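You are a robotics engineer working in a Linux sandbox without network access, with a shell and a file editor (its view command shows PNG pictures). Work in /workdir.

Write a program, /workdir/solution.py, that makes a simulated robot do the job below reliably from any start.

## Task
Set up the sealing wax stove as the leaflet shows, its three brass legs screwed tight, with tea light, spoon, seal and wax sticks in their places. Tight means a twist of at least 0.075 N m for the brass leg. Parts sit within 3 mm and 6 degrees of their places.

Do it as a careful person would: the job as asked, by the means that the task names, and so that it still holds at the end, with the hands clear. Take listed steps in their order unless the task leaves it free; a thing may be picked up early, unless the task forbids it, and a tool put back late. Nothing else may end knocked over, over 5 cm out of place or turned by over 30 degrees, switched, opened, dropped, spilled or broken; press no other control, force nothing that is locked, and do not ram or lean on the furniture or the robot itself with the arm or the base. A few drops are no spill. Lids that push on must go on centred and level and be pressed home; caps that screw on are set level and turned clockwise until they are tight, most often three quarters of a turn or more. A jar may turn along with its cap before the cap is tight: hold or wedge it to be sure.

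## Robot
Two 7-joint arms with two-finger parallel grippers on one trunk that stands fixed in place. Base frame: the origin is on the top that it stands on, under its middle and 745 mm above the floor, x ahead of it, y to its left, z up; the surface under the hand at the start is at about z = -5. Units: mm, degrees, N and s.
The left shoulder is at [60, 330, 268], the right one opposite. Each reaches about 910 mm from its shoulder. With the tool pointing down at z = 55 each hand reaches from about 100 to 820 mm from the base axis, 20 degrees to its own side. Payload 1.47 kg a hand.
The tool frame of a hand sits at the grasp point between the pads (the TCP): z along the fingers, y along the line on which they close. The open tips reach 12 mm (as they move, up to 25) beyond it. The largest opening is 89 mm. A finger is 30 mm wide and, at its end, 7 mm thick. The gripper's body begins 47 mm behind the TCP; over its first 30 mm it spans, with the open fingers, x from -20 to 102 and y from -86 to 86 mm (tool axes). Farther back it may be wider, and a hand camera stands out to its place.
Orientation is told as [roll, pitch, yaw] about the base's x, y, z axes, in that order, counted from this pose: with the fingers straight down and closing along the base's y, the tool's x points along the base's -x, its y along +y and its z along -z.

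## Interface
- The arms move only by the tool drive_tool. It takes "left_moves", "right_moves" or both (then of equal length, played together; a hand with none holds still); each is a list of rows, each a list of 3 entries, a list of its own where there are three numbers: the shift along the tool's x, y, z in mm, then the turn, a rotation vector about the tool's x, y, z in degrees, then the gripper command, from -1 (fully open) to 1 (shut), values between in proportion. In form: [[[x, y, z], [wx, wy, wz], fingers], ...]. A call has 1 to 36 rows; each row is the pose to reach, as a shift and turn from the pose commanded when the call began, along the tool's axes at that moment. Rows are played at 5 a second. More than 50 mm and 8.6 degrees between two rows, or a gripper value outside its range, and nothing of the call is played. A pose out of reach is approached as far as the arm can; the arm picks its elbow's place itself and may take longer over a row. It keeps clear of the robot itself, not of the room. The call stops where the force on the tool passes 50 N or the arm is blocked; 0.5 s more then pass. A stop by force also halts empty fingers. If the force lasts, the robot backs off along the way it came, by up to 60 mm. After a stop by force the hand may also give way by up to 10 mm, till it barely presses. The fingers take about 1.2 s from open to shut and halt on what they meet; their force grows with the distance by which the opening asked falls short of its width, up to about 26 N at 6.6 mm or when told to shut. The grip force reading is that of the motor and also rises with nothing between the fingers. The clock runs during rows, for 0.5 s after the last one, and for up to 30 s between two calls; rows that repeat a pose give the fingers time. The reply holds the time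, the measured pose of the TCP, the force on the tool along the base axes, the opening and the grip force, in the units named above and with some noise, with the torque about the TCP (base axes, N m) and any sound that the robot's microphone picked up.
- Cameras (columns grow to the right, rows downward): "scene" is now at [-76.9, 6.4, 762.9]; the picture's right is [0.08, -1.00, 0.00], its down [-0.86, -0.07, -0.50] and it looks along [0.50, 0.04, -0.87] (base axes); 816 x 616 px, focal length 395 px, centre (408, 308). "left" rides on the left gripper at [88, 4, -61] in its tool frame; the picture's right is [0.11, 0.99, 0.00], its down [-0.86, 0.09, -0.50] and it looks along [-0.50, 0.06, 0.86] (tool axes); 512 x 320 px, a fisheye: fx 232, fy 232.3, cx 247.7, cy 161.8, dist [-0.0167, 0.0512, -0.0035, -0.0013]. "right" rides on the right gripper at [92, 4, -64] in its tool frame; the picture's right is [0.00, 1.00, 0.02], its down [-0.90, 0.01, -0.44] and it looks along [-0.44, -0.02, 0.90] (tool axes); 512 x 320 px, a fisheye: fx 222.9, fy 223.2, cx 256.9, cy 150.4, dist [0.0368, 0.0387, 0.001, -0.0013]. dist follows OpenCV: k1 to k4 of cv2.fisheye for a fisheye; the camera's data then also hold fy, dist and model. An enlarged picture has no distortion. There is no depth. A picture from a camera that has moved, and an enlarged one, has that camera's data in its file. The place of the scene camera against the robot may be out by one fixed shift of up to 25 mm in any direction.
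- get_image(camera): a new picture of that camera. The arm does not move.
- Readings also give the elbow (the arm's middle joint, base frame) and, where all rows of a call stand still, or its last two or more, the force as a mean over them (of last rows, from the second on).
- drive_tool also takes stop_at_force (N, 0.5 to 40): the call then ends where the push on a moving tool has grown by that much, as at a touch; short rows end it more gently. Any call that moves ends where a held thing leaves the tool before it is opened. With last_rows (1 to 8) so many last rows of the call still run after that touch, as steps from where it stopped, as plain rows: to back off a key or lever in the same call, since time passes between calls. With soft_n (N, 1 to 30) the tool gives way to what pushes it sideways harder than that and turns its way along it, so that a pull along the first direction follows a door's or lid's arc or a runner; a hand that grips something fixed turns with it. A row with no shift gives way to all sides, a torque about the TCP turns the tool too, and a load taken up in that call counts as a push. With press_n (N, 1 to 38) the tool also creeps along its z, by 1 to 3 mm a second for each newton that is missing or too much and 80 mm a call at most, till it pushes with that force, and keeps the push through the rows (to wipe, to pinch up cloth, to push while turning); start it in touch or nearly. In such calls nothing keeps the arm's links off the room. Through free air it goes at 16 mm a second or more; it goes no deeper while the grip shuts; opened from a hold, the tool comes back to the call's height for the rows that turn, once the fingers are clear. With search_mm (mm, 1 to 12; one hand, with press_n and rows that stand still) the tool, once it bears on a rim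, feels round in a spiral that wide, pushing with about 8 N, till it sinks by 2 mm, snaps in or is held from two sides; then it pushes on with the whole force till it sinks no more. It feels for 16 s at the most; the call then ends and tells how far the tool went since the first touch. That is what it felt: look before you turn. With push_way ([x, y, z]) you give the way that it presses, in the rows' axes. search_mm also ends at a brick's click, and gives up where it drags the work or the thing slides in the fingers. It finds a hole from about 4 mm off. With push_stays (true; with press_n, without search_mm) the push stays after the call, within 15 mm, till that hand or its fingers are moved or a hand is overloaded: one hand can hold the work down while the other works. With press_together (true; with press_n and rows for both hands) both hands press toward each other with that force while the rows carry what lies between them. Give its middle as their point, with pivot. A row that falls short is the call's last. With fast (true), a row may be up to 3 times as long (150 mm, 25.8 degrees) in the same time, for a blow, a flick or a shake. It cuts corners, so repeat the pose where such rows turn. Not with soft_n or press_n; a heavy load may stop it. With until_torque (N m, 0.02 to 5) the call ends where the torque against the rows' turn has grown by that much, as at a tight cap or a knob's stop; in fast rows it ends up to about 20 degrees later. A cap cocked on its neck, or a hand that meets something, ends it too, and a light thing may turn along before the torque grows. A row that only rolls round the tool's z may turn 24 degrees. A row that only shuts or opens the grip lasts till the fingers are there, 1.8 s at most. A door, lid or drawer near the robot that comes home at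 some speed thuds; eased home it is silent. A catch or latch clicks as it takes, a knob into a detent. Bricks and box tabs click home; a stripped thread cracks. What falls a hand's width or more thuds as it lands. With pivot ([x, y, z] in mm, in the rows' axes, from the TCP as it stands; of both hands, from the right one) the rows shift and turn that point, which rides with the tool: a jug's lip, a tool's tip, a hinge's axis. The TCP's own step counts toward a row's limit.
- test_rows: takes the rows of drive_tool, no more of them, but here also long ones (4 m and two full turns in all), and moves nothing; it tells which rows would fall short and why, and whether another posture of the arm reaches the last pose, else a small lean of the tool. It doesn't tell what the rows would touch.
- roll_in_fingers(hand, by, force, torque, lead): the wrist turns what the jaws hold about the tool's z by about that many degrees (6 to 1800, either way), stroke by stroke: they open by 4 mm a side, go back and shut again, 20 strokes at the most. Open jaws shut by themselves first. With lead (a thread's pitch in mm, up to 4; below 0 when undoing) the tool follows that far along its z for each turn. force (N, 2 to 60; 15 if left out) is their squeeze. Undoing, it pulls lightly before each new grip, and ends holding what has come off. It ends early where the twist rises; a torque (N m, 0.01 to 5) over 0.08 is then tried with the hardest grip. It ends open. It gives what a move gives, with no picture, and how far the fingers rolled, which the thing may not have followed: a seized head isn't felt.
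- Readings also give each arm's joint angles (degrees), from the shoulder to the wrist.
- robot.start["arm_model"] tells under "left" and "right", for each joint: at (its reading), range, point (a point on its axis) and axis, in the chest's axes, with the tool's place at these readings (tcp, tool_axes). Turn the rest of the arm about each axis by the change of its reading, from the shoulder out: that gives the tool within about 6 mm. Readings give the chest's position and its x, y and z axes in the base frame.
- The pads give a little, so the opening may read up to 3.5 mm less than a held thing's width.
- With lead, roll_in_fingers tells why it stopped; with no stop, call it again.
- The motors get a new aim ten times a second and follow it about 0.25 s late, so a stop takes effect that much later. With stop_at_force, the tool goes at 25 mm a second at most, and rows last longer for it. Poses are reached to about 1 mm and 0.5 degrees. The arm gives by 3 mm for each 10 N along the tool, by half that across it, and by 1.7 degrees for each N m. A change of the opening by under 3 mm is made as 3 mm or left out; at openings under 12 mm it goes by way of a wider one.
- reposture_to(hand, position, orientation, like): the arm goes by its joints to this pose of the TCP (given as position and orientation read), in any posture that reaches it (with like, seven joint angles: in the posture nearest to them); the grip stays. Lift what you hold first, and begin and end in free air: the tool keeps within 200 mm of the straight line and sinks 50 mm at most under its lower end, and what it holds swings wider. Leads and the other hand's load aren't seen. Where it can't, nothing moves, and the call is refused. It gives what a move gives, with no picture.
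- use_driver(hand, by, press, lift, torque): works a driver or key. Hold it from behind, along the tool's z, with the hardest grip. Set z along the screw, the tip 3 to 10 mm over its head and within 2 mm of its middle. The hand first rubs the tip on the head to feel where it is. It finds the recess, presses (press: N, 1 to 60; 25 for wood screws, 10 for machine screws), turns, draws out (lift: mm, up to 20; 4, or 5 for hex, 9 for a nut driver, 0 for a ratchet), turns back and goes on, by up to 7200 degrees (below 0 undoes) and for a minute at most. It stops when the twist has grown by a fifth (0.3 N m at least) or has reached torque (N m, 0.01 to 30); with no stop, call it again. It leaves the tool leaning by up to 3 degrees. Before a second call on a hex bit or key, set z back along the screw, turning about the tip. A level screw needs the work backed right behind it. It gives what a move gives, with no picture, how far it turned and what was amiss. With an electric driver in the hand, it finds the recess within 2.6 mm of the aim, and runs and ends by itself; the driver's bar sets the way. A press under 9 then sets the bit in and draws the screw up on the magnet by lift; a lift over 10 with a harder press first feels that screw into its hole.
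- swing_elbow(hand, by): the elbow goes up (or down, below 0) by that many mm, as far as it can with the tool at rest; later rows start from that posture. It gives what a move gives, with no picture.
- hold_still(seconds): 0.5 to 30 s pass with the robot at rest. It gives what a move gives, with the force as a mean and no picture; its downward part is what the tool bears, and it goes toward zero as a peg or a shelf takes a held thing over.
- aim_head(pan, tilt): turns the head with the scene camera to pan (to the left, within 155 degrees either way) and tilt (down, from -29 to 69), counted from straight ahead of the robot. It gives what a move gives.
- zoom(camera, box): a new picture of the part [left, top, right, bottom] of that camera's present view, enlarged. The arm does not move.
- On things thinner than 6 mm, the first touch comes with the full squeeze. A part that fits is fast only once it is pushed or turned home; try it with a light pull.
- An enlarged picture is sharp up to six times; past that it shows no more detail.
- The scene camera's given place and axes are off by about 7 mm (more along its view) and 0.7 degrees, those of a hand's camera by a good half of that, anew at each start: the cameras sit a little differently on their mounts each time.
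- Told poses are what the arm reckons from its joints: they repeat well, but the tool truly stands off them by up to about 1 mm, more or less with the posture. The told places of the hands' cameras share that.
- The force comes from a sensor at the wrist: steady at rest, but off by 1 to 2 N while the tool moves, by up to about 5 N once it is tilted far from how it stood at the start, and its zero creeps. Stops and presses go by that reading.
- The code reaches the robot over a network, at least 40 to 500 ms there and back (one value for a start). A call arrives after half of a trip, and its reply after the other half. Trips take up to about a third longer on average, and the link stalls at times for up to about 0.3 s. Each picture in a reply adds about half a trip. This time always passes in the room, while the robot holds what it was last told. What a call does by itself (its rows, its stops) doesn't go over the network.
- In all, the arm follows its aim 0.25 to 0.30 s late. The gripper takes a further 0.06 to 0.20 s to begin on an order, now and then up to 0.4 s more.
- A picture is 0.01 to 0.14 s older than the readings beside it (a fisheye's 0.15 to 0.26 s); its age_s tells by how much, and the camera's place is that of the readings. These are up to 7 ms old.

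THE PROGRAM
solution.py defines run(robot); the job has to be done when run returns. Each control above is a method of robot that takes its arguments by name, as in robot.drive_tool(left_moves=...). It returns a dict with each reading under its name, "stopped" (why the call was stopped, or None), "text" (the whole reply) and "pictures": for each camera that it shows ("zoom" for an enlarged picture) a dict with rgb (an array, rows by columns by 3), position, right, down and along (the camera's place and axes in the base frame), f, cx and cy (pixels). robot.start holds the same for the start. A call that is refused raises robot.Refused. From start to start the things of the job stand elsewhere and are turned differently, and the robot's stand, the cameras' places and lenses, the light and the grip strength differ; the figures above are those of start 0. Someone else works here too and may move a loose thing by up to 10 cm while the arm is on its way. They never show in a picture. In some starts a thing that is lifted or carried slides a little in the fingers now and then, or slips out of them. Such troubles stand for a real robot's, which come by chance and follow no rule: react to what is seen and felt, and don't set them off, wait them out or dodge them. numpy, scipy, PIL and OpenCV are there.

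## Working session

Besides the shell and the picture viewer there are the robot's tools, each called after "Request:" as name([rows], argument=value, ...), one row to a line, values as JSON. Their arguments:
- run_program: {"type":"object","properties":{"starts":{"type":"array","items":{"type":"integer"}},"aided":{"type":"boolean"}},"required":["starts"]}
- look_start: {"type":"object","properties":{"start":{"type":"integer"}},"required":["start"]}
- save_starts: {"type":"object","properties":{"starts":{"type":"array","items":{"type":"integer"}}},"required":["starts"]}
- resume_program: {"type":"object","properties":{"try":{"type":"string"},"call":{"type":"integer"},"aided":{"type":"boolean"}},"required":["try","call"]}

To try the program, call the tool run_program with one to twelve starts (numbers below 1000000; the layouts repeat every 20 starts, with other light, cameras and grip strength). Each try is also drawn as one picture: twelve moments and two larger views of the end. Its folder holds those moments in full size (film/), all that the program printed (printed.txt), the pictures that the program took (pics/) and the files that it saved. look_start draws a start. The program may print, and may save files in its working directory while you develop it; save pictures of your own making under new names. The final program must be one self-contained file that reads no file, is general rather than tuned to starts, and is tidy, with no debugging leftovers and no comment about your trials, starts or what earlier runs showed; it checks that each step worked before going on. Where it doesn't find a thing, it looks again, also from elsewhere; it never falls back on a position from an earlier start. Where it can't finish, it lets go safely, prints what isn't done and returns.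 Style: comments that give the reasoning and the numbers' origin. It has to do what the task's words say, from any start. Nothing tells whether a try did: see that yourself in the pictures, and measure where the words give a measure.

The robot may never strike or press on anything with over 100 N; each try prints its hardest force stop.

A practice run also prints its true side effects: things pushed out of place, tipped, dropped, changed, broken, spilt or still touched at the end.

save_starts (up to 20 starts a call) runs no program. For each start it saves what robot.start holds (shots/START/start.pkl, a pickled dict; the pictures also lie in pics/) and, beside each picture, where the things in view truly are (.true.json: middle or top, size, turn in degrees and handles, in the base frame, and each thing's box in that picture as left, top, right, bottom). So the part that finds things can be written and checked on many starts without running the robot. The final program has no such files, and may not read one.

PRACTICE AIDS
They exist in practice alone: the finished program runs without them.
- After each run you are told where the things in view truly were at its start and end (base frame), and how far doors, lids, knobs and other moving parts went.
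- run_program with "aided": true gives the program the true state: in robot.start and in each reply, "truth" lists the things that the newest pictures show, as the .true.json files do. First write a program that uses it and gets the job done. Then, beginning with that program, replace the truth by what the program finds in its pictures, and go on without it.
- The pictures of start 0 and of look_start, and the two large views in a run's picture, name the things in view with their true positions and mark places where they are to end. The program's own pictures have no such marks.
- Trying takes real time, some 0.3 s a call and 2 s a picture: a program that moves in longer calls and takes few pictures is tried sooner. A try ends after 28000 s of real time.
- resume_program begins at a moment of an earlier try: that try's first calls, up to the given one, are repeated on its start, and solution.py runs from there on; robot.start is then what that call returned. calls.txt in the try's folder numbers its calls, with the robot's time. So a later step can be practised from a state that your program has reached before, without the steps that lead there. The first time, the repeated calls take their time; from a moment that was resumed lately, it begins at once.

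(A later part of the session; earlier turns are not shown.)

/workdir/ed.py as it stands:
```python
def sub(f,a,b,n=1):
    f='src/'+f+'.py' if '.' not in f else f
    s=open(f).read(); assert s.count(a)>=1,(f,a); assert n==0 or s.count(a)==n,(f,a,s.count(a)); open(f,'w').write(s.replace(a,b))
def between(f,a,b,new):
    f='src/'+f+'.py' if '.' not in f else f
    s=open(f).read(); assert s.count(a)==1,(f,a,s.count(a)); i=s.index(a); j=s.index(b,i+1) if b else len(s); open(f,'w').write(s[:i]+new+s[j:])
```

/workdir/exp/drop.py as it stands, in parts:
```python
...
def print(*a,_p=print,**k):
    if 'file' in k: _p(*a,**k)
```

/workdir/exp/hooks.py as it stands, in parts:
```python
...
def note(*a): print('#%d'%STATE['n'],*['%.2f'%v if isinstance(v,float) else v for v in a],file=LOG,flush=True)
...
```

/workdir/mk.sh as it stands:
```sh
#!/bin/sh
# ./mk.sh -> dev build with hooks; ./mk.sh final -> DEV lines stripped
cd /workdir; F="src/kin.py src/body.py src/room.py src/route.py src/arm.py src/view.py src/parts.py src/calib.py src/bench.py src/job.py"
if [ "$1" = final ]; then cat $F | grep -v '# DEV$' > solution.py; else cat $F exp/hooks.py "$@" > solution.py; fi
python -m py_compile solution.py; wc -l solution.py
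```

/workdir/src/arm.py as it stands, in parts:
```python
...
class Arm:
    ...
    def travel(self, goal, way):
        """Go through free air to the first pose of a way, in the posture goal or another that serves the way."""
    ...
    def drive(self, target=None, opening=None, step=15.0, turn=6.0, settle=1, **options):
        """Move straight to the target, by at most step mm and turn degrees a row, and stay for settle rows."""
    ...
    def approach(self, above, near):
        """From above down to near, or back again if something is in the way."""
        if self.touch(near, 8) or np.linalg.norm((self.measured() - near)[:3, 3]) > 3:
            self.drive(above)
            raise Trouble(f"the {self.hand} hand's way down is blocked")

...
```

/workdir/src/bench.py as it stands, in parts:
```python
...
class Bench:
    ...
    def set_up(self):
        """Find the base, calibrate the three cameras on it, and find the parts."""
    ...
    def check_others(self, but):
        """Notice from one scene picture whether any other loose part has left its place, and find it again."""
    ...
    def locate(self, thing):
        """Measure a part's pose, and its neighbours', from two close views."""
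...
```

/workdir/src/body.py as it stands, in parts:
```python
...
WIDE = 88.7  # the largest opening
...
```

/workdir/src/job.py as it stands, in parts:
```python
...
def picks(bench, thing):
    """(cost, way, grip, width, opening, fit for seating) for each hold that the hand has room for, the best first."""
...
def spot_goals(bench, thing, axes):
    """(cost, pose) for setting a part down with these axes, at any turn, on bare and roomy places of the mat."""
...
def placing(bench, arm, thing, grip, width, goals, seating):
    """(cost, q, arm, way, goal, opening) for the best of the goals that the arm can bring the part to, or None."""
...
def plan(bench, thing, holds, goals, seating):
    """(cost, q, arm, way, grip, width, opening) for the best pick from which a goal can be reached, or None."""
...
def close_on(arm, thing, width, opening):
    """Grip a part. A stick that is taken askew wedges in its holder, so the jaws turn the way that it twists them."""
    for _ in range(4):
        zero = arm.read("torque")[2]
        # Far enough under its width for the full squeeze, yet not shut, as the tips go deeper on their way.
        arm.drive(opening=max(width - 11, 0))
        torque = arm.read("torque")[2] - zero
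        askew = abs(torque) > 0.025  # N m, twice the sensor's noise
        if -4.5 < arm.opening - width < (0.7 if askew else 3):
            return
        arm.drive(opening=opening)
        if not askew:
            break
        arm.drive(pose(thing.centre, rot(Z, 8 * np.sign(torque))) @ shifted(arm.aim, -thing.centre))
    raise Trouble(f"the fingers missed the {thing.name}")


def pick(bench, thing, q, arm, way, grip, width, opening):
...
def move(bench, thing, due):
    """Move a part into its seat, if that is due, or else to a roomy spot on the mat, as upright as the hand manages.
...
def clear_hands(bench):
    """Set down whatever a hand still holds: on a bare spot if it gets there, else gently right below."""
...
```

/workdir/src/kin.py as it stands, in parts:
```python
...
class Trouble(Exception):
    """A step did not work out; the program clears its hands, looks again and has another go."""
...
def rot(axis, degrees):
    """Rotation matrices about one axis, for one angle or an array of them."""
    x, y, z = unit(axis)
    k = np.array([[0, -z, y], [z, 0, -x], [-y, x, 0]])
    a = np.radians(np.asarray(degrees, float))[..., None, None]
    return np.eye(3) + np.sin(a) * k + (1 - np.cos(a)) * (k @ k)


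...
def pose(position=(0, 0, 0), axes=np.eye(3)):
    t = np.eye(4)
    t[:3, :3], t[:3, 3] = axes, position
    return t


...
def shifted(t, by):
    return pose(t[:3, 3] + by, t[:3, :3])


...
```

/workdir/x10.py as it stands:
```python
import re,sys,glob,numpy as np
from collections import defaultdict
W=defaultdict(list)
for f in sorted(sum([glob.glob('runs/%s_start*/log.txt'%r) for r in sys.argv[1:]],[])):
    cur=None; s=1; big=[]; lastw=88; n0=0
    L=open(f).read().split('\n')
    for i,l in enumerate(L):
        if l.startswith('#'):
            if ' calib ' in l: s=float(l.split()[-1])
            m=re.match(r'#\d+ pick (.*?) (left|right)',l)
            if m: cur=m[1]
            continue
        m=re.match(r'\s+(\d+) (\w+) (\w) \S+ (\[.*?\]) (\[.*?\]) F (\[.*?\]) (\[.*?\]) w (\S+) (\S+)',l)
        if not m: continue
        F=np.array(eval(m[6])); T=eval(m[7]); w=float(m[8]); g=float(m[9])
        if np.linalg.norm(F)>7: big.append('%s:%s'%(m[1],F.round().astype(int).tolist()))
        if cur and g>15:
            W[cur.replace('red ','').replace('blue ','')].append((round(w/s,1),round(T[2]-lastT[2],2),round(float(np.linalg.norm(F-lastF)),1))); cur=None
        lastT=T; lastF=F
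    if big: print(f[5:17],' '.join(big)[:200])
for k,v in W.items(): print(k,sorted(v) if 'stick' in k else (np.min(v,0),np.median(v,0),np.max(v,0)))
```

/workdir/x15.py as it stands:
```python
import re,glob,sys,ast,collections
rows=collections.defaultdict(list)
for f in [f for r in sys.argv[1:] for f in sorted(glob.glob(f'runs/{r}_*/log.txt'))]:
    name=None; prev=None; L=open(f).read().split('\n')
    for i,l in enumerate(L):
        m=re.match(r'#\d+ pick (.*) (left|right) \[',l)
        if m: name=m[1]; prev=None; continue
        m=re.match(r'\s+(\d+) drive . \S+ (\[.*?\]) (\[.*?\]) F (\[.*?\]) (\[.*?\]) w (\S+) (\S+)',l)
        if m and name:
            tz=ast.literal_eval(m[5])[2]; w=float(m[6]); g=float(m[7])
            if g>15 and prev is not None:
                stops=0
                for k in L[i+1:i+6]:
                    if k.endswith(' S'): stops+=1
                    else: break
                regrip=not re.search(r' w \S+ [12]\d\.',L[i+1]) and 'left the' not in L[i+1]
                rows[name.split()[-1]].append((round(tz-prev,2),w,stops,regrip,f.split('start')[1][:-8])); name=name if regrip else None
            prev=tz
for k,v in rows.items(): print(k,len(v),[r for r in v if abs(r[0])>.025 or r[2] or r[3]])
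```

```bash
cd /workdir && cat > e.py <<'E'
from ed import *
sub('src/job.py','''        askew = abs(torque) > 0.025  # N m, twice the sensor's noise
        if -4.5 < arm.opening - width < (0.7 if askew else 3):
''','''        askew = abs(torque) > 0.025  # N m, twice the sensor's noise; 0.045 presses a stick on its holder with 4 N
        if abs(torque) < 0.045 and -4.5 < arm.opening - width < (0.7 if askew else 3):
''')
E
python e.py; python x10.py 035 | head -20 | cut -c1-200; grep -E "^#" runs/035_start1029/log.txt | grep -v -E "base |choice|line up|grip change|short of|near |twist" | sed -n '/tea light slipped/,$p' | head -70 | cut -c1-125; grep -c -E "CRASH|REFUSED|replan" runs/035_*/log.txt | tr '\n' ' '; grep -h END runs/035_*/log.txt | awk '{print $NF}' | tr '\n' ' '
```

```text
brass leg (array([14.6 , -0.03,  0.  ]), array([14.8,  0. ,  0.2]), array([15.1 ,  0.04,  2.9 ]))
tea light (array([ 3.69e+01, -3.00e-02,  1.00e-01]), array([37.4,  0. ,  0.4]), array([3.79e+01, 1.00e-02, 3.40e+00]))
stove ring (array([ 8.67e+01, -2.00e-02,  4.00e-01]), array([ 8.68e+01, -1.00e-02,  7.00e-01]), array([8.76e+01, 2.00e-02, 1.20e+00]))
spoon (array([ 1.06e+01, -1.00e-02,  1.00e-01]), array([11.1,  0. ,  0.2]), array([11.2 ,  0.02,  0.5 ]))
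seal (array([ 2.37e+01, -1.00e-02,  1.00e-01]), array([24. ,  0. ,  0.3]), array([2.44e+01, 1.00e-02, 5.00e-01]))
wax stick [(10.8, 0.0, 0.1), (10.8, 0.0, 0.2), (11.0, -0.01, 0.1), (11.0, 0.0, 0.1), (11.0, 0.0, 0.4), (11.1, -0.02, 0.2), (11.1, -0.01, 0.1), (11.1, -0.01, 0.3), (11.1, 0.0, 0.1), (11.1, 0.0, 0.1), (
#471 TROUBLE the tea light slipped 
#481 [44] found tea light 0.48 [365.4  13.1  39.7] tilt 0.1
#490 [45] locate tea light 0.51 [366.3  13.1  37.9] tilt 176.4
#490 pick tea light left [371.91  24.11  57.47] [ 5.91 58.06 72.74] open 53.25 q [  14.99   12.01   -0.24  133.36   63.77   6
#502 put tea light False [460.82 -15.35  41.79] [ -0. -30. 100.] open 53.25 q [ 47.33  40.22   0.49  81.39 -15.85  84.65 -27.
#510 [47] held tea light 0.46 [457.8   3.9  39. ] tilt 90.1
#524 [48] locate tea light 0.61 [460.5   2.3  28.9] tilt 89.6
#524 pick tea light left [458.14  23.17  41.98] [  0.   -29.63 -83.66] open 53.25 q [ 29.27   2.76   0.61 134.9   47.15  32.9
#536 put tea light False [392.68 145.91  39.23] [ 0. 60. 60.] open 53.25 q [  -0.98   19.39    2.58  129.13   50.54   77.31 -
#546 [50] held tea light 0.63 [386.5 134.5  27.8] tilt 0.4
#561 [51] locate tea light 0.81 [386.6 134.9  18.2] tilt 0.5
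#561 pick tea light left [395.45 136.72  44.42] [ 0.47  0.18 13.16] open 53.25 q [  30.23   -6.59   -0.16  142.16   -0.33   4
#573 put tea light True [313.07  -1.29  58.04] [   0.     -0.   -144.99] open 53.25 q [ 50.73  -4.52   1.85 134.67   0.19  49
#585 [53] held tea light 0.43 [320.5   3.5  49.8] tilt 0.1
#598 [54] seated tea light 0.49 [320.8   4.7  32.9] tilt 0.2
#598 seated? [0.32 0.79 1.1 ] 0.17
#606 [55] locate stove ring 0.54 [371.8 270.2  15.5] tilt 0.4
#606 pick stove ring left [371.86 270.14  25.67] [  0.01  -0.39 139.22] open 88.70 q [  9.78 -17.91   1.25 156.8    0.3   41.
#617 put stove ring True [320.44   3.87  91.02] [  0.     0.   170.01] open 88.70 q [ 53.17  -2.51  -1.79 135.98  -0.11  46.5
#631 [57] held stove ring 0.39 [320.4   3.6  98.3] tilt 0.8
#644 [58] seated stove ring 0.58 [320.6   4.6  81.4] tilt 0.5
#644 seated? [0.13 0.73 0.54] 0.52
#654 [59] locate spoon 0.72 [ 387.4 -257.4   22.4] tilt 1.4
#654 pick spoon right [ 395.15 -238.3    51.06] [   1.04    0.9  -113.56] open 26.78 q [ 14.39 -16.83   0.95 151.32   0.48  4
#667 TROUBLE the spoon slipped 
#676 [61] found spoon 0.66 [ 388.1 -246.3   23.3] tilt 2.0
#682 [62] locate spoon 0.67 [ 388.6 -246.9   22.4] tilt 2.0
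#682 pick spoon right [ 396.92 -227.8    50.86] [  -1.94    0.56 -110.79] open 26.78 q [ 17.54 -13.5   -1.69 147.66   1.67  4
#693 put spoon True [325.67 -55.69 114.49] [-0.    0.   95.01] open 26.78 q [ 46.4  -11.73  -0.45 141.11  -0.13  50.62 131.  
#696 TROUBLE the spoon slipped 
#724 [64] perched spoon 0.55 [ 481.7 -160.5   17. ] tilt 38.5
#732 [65] locate spoon 0.53 [ 482.  -160.4   16.5] tilt 38.2
#732 pick spoon right [ 501.2  -143.94   40.45] [-16.73  -2.94  20.03] open 26.78 q [  34.49    9.57   -2.99  123.39  -21.82 
#746 put spoon False [358.07 189.28  43.62] [19.88 -5.17 95.23] open 26.78 q [ 55.4   40.06  -2.41  81.43  20.94  69.79 128. 
#754 [67] held spoon 0.54 [353.5 165.9  28.3] tilt 8.4
#772 [68] locate spoon 0.73 [352.6 165.4  18.1] tilt 8.2
#772 pick spoon left [348.37 189.7   41.66] [ -0.01  -8.19 -80.05] open 26.78 q [ 23.53 -23.81  -2.   159.84   9.61  40.06 11
#785 TROUBLE the spoon slipped 
#795 [70] found spoon 0.61 [349.3 167.5  22.6] tilt 10.8
#801 [71] locate spoon 0.72 [352.  169.5  18.4] tilt 8.6
#801 pick spoon left [347.24 193.83  41.86] [-1.8   8.45 99.1 ] open 26.78 q [ 22.05 -26.09  -0.5  161.9    9.8   38.7  -66.5
#812 put spoon True [325.67 -55.69 112.99] [  0.    -0.   -84.99] open 26.78 q [ 54.94   4.37   0.49 123.58  -0.04  52.05 150
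#834 [73] held spoon 0.46 [323.8 -35.1 106.5] tilt 0.1
#849 [74] seated spoon 0.63 [324.1 -35.   85.5] tilt 0.9
#849 seated? [ 0.28 -0.32 -0.65] 0.92
#860 [75] locate seal 0.60 [ 156.4 -244.9   10.8] tilt 90.0
#860 pick seal left [ 138.93 -246.53   30.16] [  -0.    -27.97 -174.53] open 39.53 q [71.29 33.21 -0.64 91.48 30.34 65.85 61.
#874 put seal False [406.11 223.08  41.86] [ -0. -28. 100.] open 39.53 q [ 29.96   5.15  -0.9  134.58 -24.51  61.13 -35.  ]
#882 [77] held seal 0.48 [409.3 206.3  32.8] tilt 90.2
#896 [78] locate seal 0.71 [409.4 205.4  22.4] tilt 90.3
#896 pick seal left [403.99 237.07  40.94] [ 0.   45.32 99.66] open 39.53 q [ -11.56   -8.82   -1.54  152.83   57.57   56.88 
#908 put seal False [ 347.76 -208.63   80.69] [  -0.  -45. -160.] open 39.53 q [48.3  46.84 -2.08 70.57 42.1  85.94 54.5 ]
#916 [80] held seal 0.62 [ 329.5 -215.2   58.6] tilt 0.5
#933 [81] locate seal 0.67 [ 330.  -214.9   48.7] tilt 0.2
#933 pick seal right [ 329.98 -215.02   83.11] [-0.   -0.16 65.32] open 39.53 q [ 22.83 -33.01   0.16 154.61   0.22  58.28 13
#945 put seal True [ 303.93 -121.55   97.77] [   0.     -0.   -160.08] open 39.53 q [ 40.32 -27.46   0.22 148.61   0.12  58.8
#965 [83] held seal 0.45 [ 303.7 -121.9   80.2] tilt 0.4
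#979 [84] seated seal 0.63 [ 303.5 -122.5   62.9] tilt 0.3
#979 seated? [-0.51 -0.9  -0.48] 0.32
#987 [85] locate red wax stick 0.68 [ 287.7 -286.5   49.4] tilt 0.1
#987 pick red wax stick right [ 293.67 -286.12   90.58] [  -0.03  -25.1  -176.6 ] open 26.78 q [  5.98 -17.72   2.13 141.02  
#998 put red wax stick True [370.56 -94.14  97.43] [   0.    -25.   -175.03] open 26.78 q [ 29.55   4.4    1.27 115.    10.6 
#1012 [87] held red wax stick 0.64 [365.2 -94.8  80.6] tilt 0.5
#1026 [88] seated red wax stick 0.77 [364.5 -94.4  55.9] tilt 0.2
#1026 seated? [-0.2   0.29 -0.31] 0.60
#1034 [89] locate blue wax stick 0.65 [ 292.1 -329.5   49.4] tilt 0.1
#1034 pick blue wax stick right [ 298.01 -329.16   90.58] [  -0.09  -24.96 -176.2 ] open 26.78 q [ -0.17 -17.71   1.41 140.99
#1045 put blue wax stick True [ 368.07 -133.74   97.43] [ -0.   -25.    94.97] open 26.78 q [ 20.32 -23.59   0.02 148.08  30.
#1063 [91] held blue wax stick 0.60 [ 367.4 -126.6   81. ] tilt 0.2
#1076 [92] seated blue wax stick 0.77 [ 368.3 -127.7   56. ] tilt 0.2
runs/035_start1021/log.txt:0 runs/035_start1023/log.txt:0 runs/035_start1026/log.txt:0 runs/035_start1029/log.txt:0 runs/035_start1031/log.txt:0 runs/035_start1033/log.txt:0 runs/035_start1034/log.txt:0 runs/035_start1035/log.txt:0 runs/035_start1043/log.txt:0 runs/035_start1049/log.txt:0 runs/035_start1054/log.txt:0 runs/035_start1055/log.txt:1 191.17 194.33 195.91 355.40 231.95 189.79 189.90 185.81 180.11 329.56 205.62 178.30 
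```

```bash
cd /workdir; cat exp/drop.py; grep -h -E "(locate|perched) spoon" runs/02[067]_*/log.txt | awk '$0 ~ /tilt/ {for(i=1;i<=NF;i++) if($i=="tilt" && $(i+1)>20) print}' | cut -c1-120 | head
```

```text
_approach=Arm.approach
def RNG(arm): return STATE.setdefault('rng',np.random.default_rng(int(arm.bench.arms[0].camera.lens['rgb'].sum())))
def let_go(arm):
    t=arm.held; w=arm.opening; arm.held=None; arm.drive(opening=min(w+6,WIDE)); arm.wait(1); arm.held=t; arm.drive(opening=max(w-11,0))
def approach(arm, above, near):
    t=arm.held; rng=RNG(arm)
    P={Leg:0,TeaLight:.9,Ring:.45,Spoon:.85,Seal:0,Stick:0}
    if t and np.linalg.norm((near@arm.grip-t.seat)[:2,3])<3 and not getattr(t,'dropped',0):
        t.dropped=1
        if rng.random()<P[type(t)]:
            off=rng.normal(0,15,2); note('DROP',t.name,off); arm.drive(shifted(above,[*off,0])); let_go(arm)
    _approach(arm, above, near)
Arm.approach=approach
def drop_far(b,t):
    rng=RNG(b.arms[0]); F=pose(b.on_board((0,20,-34)),b.board.pose[:3,:3]); b.locate(t); H=picks(b,t)
    for _ in range(6):
        if rng.random()<.55: G=[(h,F@pose((rng.uniform(-200,200),163,h),rot(Z,a))@t.resting(LYING)) for a in(0,180) for h in(35,50,70,100)]
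        else:
            p=rng.choice([(-320,rng.uniform(-150,150)),(rng.uniform(-320,320),-155),(rng.uniform(-320,320),-155)]); a=rng.uniform(0,180)
            G=[(h,F@pose((*p,h),rot(Z,a+c))@t.resting(LYING)) for c in(0,180) for h in(50,70)]
        c=plan(b,t,H,G,False)
        if c:
            pick(b,t,*c[1:]); arm=c[2]; _,q,_,way,goal,_=placing(b,arm,t,arm.grip,c[5],G,False); arm.travel(q,way); arm.approach(way[0],way[2])
            note('DROP',t.name,apply(inv(F),goal[:3,3]))
            try: let_go(arm)
            finally: arm.drive(way[0])
_advance=advance
def advance(b,t):
    if type(t) in(Seal,Stick): t.done=t.skipped=True; return
    if type(t) is Leg and not STATE.get('far'): STATE['far']=1; drop_far(b,t)
    try: _advance(b,t)
    except Trouble as e:
        if t.setbacks>(1 if 'nowhere' in str(e) or 'clearly' in str(e) else 5):
            note('SKIP',t.name); V=[]
            for _ in range(3): V.append(b.look(b.hover(t.seat[None,:3,3],V),t.seat[:3,3],110))
            judge(b,'skip',t,V,t.seat,0.)
            raise RuntimeError('skip')
        raise
_still=still_seated
def still_seated(b,t): return getattr(t,'skipped',0) or _still(b,t)
_mb=Bench.move_base
def mb(b,by):
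    K=[(t,t.pose) for t in b.things if getattr(t,'skipped',0)]; _mb(b,by)
    for t,p in K: t.pose=p
Bench.move_base=mb
def print(*a,_p=print,**k):
    if 'file' in k: _p(*a,**k)
#934 [74] perched spoon 0.57 [336.4   1.1  60.7] tilt 46.6 err [ 0.4 -0.9  0.7] tt 46
#943 [75] locate spoon 0.56 [336.3   1.2  61.5] tilt 46.5 err [ 0.3 -0.8  1.5] tt 46
#899 [67] perched spoon 0.29 [290.5   4.5  57. ] tilt 28.9 err [ 1.5  2.5 -3. ] tt 23
#555 [49] perched spoon 0.62 [328.7 -16.9  71.2] tilt 48.6 err [-0.3  0.1  0.2] tt 48
#561 [50] locate spoon 0.57 [328.5 -16.9  71.8] tilt 48.1 err [-0.5  0.1  0.8] tt 48
#1062 [77] perched spoon 0.57 [ 310.8 -133.2   89.3] tilt 23.3 err [-0.2 -0.2  0.3] tt 23
#1070 [78] locate spoon 0.59 [ 310.8 -133.1   88.8] tilt 22.8 err [-0.2 -0.1 -0.2] tt 23
#937 [72] locate spoon 0.65 [295.8  35.8  34.3] tilt 39.3 err [-0.2 -0.2 -0.7] tt 39
#943 [73] locate spoon 0.72 [295.6  35.7  34.2] tilt 38.7 err [-0.4 -0.3 -0.8] tt 39
#983 [77] locate spoon 0.62 [295.6  36.   33.8] tilt 37.2 err [-0.4  0.  -1.2] tt 39
```

```bash
cd /workdir && cat > exp/odd.py <<'E'


def RNG(b): return STATE.setdefault('rng',np.random.default_rng(int(b.arms[0].camera.lens['rgb'].sum())))
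def upset(b,t,options,h):
    b.whim=0; b.locate(t); H=picks(b,t)
    for axes in options:
        G=[(c+60*RNG(b).random(),shifted(at,Z*h)) for c,at in spot_goals(b,t,axes)]; c=plan(b,t,H,G,False)
        if c:
            pick(b,t,*c[1:]); arm=c[2]; _,q,_,way,goal,_=placing(b,arm,t,arm.grip,c[5],G,False); arm.travel(q,way); arm.approach(way[0],way[2])
            note('DROP',t.name,goal[:3,3]); arm.held=None; t.lost_at=goal[:3,3]; t.parked_at=None; arm.drive(opening=WIDE); arm.drive(way[0]); return
    note('NO UPSET')
def set_up_stove(b):
    b.set_up(); t=b.things[5]; rng=RNG(b); out=[]
    for options,h in ((rot(Y,[-125,-115,-108]),8),(rot(X,rng.permutation([62,-62])),rng.uniform(50,130))):
        try: upset(b,t,options,h)
        except Trouble as e: note('TROUBLE in upset',e); clear_hands(b)
        t.setbacks=0
        for i in range(14):
            try:
                b.whim=min(20*t.setbacks,60); b.check_others(t); b.locate(t); out.append(int(np.degrees(np.arccos(t.pose[2,2]))))
                if t.upright: break
                if not move(b,t,False): t.parked_at=None; raise Trouble('no hand')
            except Trouble as e:
                note('TROUBLE',e); out.append('!'); t.setbacks+=1; clear_hands(b)
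                if t.setbacks>5: break
        out.append('|')
        if t.setbacks>5: break
    print(*out)
    for t in b.things: t.done=True
E
./mk.sh exp/odd.py
```

```text
2337 solution.py
```

Request:
run_program(starts=[440,443,445,448,453,456], aided=true)

```text
start 440: the program ran to its end; ended at 488 s after 203 calls; force stops 0; side effects: none; picture: runs/036_start440/film.png
truly, at the start (base frame, mm): red wax stick middle [274.0, -246.0, 47.0], turned -91.0 degrees; blue wax stick middle [304.0, -191.0, 47.0], turned 164.0 degrees; tea light middle [526.0, 145.0, 15.0], turned 70.0 degrees; wooden stove ring middle [424.0, 332.0, 12.0], turned 74.0 degrees; melting spoon middle [391.0, -131.0, 20.0], turned -2.0 degrees; seal stamp middle [208.0, -198.0, 46.0], turned 1.0 degrees; brass leg middle [231.0, 273.0, 10.0], turned 170.0 degrees; brass leg middle [277.0, 126.0, 15.0], turned 58.0 degrees; brass leg middle [264.0, -38.0, 15.0], turned 82.0 degrees; marble stove base middle [362.0, 31.0, 50.0], turned -96.0 degrees; leaflet middle [650.0, 1.0, 128.0], turned -96.0 degrees; green project board middle [382.0, 29.0, 8.0], turned -96.0 degrees
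truly, at the end (base frame, mm): red wax stick middle [274.0, -246.0, 47.0], turned -91.0 degrees; blue wax stick middle [304.0, -191.0, 47.0], turned 164.0 degrees; tea light middle [526.0, 145.0, 15.0], turned 70.0 degrees; wooden stove ring middle [424.0, 332.0, 12.0], turned 74.0 degrees; melting spoon middle [420.0, 207.0, 14.0], turned 0.0 degrees; seal stamp middle [208.0, -198.0, 46.0], turned 1.0 degrees; brass leg middle [231.0, 276.0, 10.0], turned 121.0 degrees; brass leg middle [293.0, 211.0, 15.0], turned 22.0 degrees; brass leg middle [264.0, -38.0, 15.0], turned 82.0 degrees; marble stove base middle [362.0, 31.0, 50.0], turned -96.0 degrees; green project board middle [382.0, 29.0, 8.0], turned -96.0 degrees
172 5 | 8 |
The stove is set up.

start 443: the program ran to its end; ended at 453 s after 203 calls; force stops 0; side effects: none; picture: runs/036_start443/film.png
truly, at the start (base frame, mm): red wax stick middle [261.0, -280.0, 42.0], turned -5.0 degrees; blue wax stick middle [256.0, -238.0, 42.0], turned -78.0 degrees; tea light middle [390.0, -3.0, 12.0], turned -141.0 degrees; wooden stove ring middle [325.0, 293.0, 9.0], turned 168.0 degrees; melting spoon middle [404.0, -189.0, 17.0], turned 160.0 degrees; seal stamp middle [178.0, -9.0, 41.0], turned -75.0 degrees; brass leg middle [228.0, 280.0, 12.0], turned 48.0 degrees; brass leg middle [92.0, 93.0, 0.0], turned 167.0 degrees; brass leg middle [182.0, 88.0, 12.0], turned -88.0 degrees; leaflet middle [571.0, 50.0, 126.0], turned -85.0 degrees; marble stove base middle [288.0, -6.0, 45.0], turned -84.0 degrees; green project board middle [307.0, -4.0, 6.0], turned -84.0 degrees
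truly, at the end (base frame, mm): red wax stick middle [261.0, -280.0, 42.0], turned -5.0 degrees; blue wax stick middle [256.0, -238.0, 42.0], turned -78.0 degrees; tea light middle [390.0, -3.0, 12.0], turned -141.0 degrees; wooden stove ring middle [325.0, 293.0, 9.0], turned 168.0 degrees; melting spoon middle [400.0, 170.0, 11.0], turned -16.0 degrees; seal stamp middle [178.0, -9.0, 41.0], turned -75.0 degrees; brass leg middle [228.0, 280.0, 12.0], turned 48.0 degrees; brass leg middle [92.0, 93.0, 0.0], turned 167.0 degrees; brass leg middle [182.0, 88.0, 12.0], turned -88.0 degrees; leaflet middle [571.0, 50.0, 126.0], turned -85.0 degrees
172 9 | 9 |
The stove is set up.

start 445: the program ran to its end; ended at 797 s after 310 calls; force stops 0; side effects: none; picture: runs/036_start445/film.png
truly, at the start (base frame, mm): red wax stick middle [275.0, -202.0, 45.0], turned 91.0 degrees; blue wax stick middle [285.0, -136.0, 45.0], turned 0.0 degrees; tea light middle [451.0, 48.0, 15.0], turned 171.0 degrees; wooden stove ring middle [362.0, 406.0, 7.0], turned -126.0 degrees; melting spoon middle [335.0, -130.0, 14.0], turned -100.0 degrees; seal stamp middle [227.0, 130.0, 44.0], turned -103.0 degrees; brass leg middle [207.0, 297.0, 15.0], turned 164.0 degrees; brass leg middle [166.0, 38.0, 4.0], turned 166.0 degrees; brass leg middle [224.0, 50.0, 15.0], turned -122.0 degrees; leaflet middle [606.0, 75.0, 129.0], turned -89.0 degrees; marble stove base middle [326.0, 64.0, 47.0], turned -89.0 degrees; green project board middle [344.0, 64.0, 9.0], turned -89.0 degrees
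truly, at the end (base frame, mm): red wax stick middle [275.0, -202.0, 45.0], turned 91.0 degrees; blue wax stick middle [285.0, -136.0, 45.0], turned 0.0 degrees; tea light middle [451.0, 48.0, 15.0], turned 171.0 degrees; wooden stove ring middle [362.0, 406.0, 7.0], turned -126.0 degrees; melting spoon middle [374.0, 238.0, 14.0], turned -79.0 degrees; seal stamp middle [227.0, 130.0, 44.0], turned -103.0 degrees; brass leg middle [207.0, 297.0, 15.0], turned 164.0 degrees; brass leg middle [166.0, 38.0, 4.0], turned 166.0 degrees; brass leg middle [224.0, 50.0, 15.0], turned -122.0 degrees; leaflet middle [606.0, 75.0, 129.0], turned -89.0 degrees; marble stove base middle [326.0, 64.0, 47.0], turned -89.0 degrees; green project board middle [344.0, 64.0, 9.0], turned -89.0 degrees
171 ! 172 8 | 171 172 9 |
The stove is set up.

start 448: the program ran to its end; ended at 432 s after 195 calls; force stops 0; side effects: none; picture: runs/036_start448/film.png
truly, at the start (base frame, mm): red wax stick middle [189.0, -228.0, 42.0], turned -3.0 degrees; blue wax stick middle [201.0, -293.0, 42.0], turned 91.0 degrees; tea light middle [426.0, 57.0, 11.0], turned -3.0 degrees; wooden stove ring middle [313.0, 339.0, 4.0], turned 92.0 degrees; melting spoon middle [387.0, -196.0, 11.0], turned -106.0 degrees; seal stamp middle [83.0, -27.0, 4.0], turned 90.0 degrees; brass leg middle [158.0, 240.0, 11.0], turned -179.0 degrees; brass leg middle [196.0, 13.0, 11.0], turned 160.0 degrees; brass leg middle [155.0, -124.0, 11.0], turned -98.0 degrees; leaflet middle [566.0, -18.0, 125.0], turned -90.0 degrees; marble stove base middle [271.0, 0.0, 44.0], turned -91.0 degrees; green project board middle [290.0, 0.0, 5.0], turned -91.0 degrees
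truly, at the end (base frame, mm): red wax stick middle [189.0, -228.0, 42.0], turned -3.0 degrees; blue wax stick middle [201.0, -293.0, 42.0], turned 91.0 degrees; tea light middle [426.0, 57.0, 11.0], turned -3.0 degrees; wooden stove ring middle [313.0, 339.0, 4.0], turned 92.0 degrees; melting spoon middle [328.0, 164.0, 11.0], turned -79.0 degrees; seal stamp middle [83.0, -27.0, 4.0], turned 90.0 degrees; brass leg middle [158.0, 240.0, 11.0], turned -179.0 degrees; brass leg middle [196.0, 13.0, 11.0], turned 160.0 degrees; brass leg middle [155.0, -124.0, 11.0], turned -98.0 degrees; leaflet middle [566.0, -18.0, 125.0], turned -90.0 degrees
172 8 | 8 |
The stove is set up.

start 453: the program ran to its end; ended at 378 s after 152 calls; force stops 0; side effects: wax spoon was dropped, not set down; picture: runs/036_start453/film.png
truly, at the start (base frame, mm): red wax stick middle [237.0, -300.0, 43.0], turned 79.0 degrees; blue wax stick middle [216.0, -331.0, 43.0], turned 179.0 degrees; tea light middle [385.0, 23.0, 11.0], turned 99.0 degrees; wooden stove ring middle [300.0, 278.0, 7.0], turned 72.0 degrees; melting spoon middle [301.0, -222.0, 16.0], turned 13.0 degrees; seal stamp middle [165.0, -239.0, 42.0], turned 36.0 degrees; brass leg middle [237.0, 297.0, -1.0], turned -149.0 degrees; brass leg middle [218.0, -69.0, 11.0], turned 150.0 degrees; brass leg middle [250.0, 74.0, 11.0], turned -125.0 degrees; leaflet middle [585.0, -54.0, 124.0], turned -90.0 degrees; marble stove base middle [296.0, -57.0, 46.0], turned -90.0 degrees; green project board middle [316.0, -56.0, 4.0], turned -90.0 degrees
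truly, at the end (base frame, mm): red wax stick middle [237.0, -300.0, 43.0], turned 79.0 degrees; blue wax stick middle [216.0, -331.0, 43.0], turned 179.0 degrees; tea light middle [385.0, 23.0, 11.0], turned 99.0 degrees; wooden stove ring middle [300.0, 278.0, 7.0], turned 72.0 degrees; melting spoon middle [322.0, 125.0, 10.0], turned -164.0 degrees; seal stamp middle [165.0, -239.0, 42.0], turned 36.0 degrees; brass leg middle [237.0, 297.0, -1.0], turned -149.0 degrees; brass leg middle [218.0, -69.0, 11.0], turned 150.0 degrees; brass leg middle [250.0, 74.0, 11.0], turned -125.0 degrees; leaflet middle [585.0, -54.0, 124.0], turned -90.0 degrees; marble stove base middle [296.0, -57.0, 46.0], turned -90.0 degrees; green project board middle [316.0, -56.0, 4.0], turned -90.0 degrees
8 | 8 |
The stove is set up.

start 456: the program ran to its end; ended at 340 s after 146 calls; force stops 0; side effects: none; picture: runs/036_start456/film.png
truly, at the start (base frame, mm): red wax stick middle [225.0, -414.0, 49.0], turned -4.0 degrees; blue wax stick middle [207.0, -374.0, 49.0], turned 168.0 degrees; tea light middle [392.0, 65.0, 18.0], turned -29.0 degrees; wooden stove ring middle [479.0, 106.0, 15.0], turned -21.0 degrees; melting spoon middle [311.0, -368.0, 17.0], turned -172.0 degrees; seal stamp middle [193.0, -441.0, 48.0], turned 73.0 degrees; brass leg middle [239.0, 93.0, 18.0], turned -31.0 degrees; brass leg middle [160.0, -110.0, 11.0], turned 179.0 degrees; brass leg middle [141.0, -269.0, 11.0], turned 178.0 degrees; leaflet middle [600.0, -173.0, 131.0], turned -96.0 degrees; marble stove base middle [312.0, -142.0, 52.0], turned -96.0 degrees; green project board middle [332.0, -145.0, 11.0], turned -96.0 degrees
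truly, at the end (base frame, mm): red wax stick middle [225.0, -414.0, 49.0], turned -4.0 degrees; blue wax stick middle [207.0, -374.0, 49.0], turned 168.0 degrees; tea light middle [392.0, 65.0, 18.0], turned -29.0 degrees; wooden stove ring middle [479.0, 106.0, 15.0], turned -21.0 degrees; melting spoon middle [460.0, -33.0, 17.0], turned -24.0 degrees; seal stamp middle [193.0, -441.0, 48.0], turned 73.0 degrees; brass leg middle [239.0, 92.0, 18.0], turned -116.0 degrees; brass leg middle [160.0, -110.0, 11.0], turned 179.0 degrees; brass leg middle [141.0, -269.0, 11.0], turned 178.0 degrees; leaflet middle [600.0, -173.0, 131.0], turned -96.0 degrees; marble stove base middle [312.0, -142.0, 52.0], turned -96.0 degrees; green project board middle [332.0, -145.0, 11.0], turned -96.0 degrees
9 | 10 |
The stove is set up.
```

```bash
cd /workdir && grep -E "DROP|NO UPSET" runs/036_start453/log.txt | cut -c1-80; ./mk.sh
```

```text
#132 DROP spoon [347.75 141.14 117.05]
2308 solution.py
```

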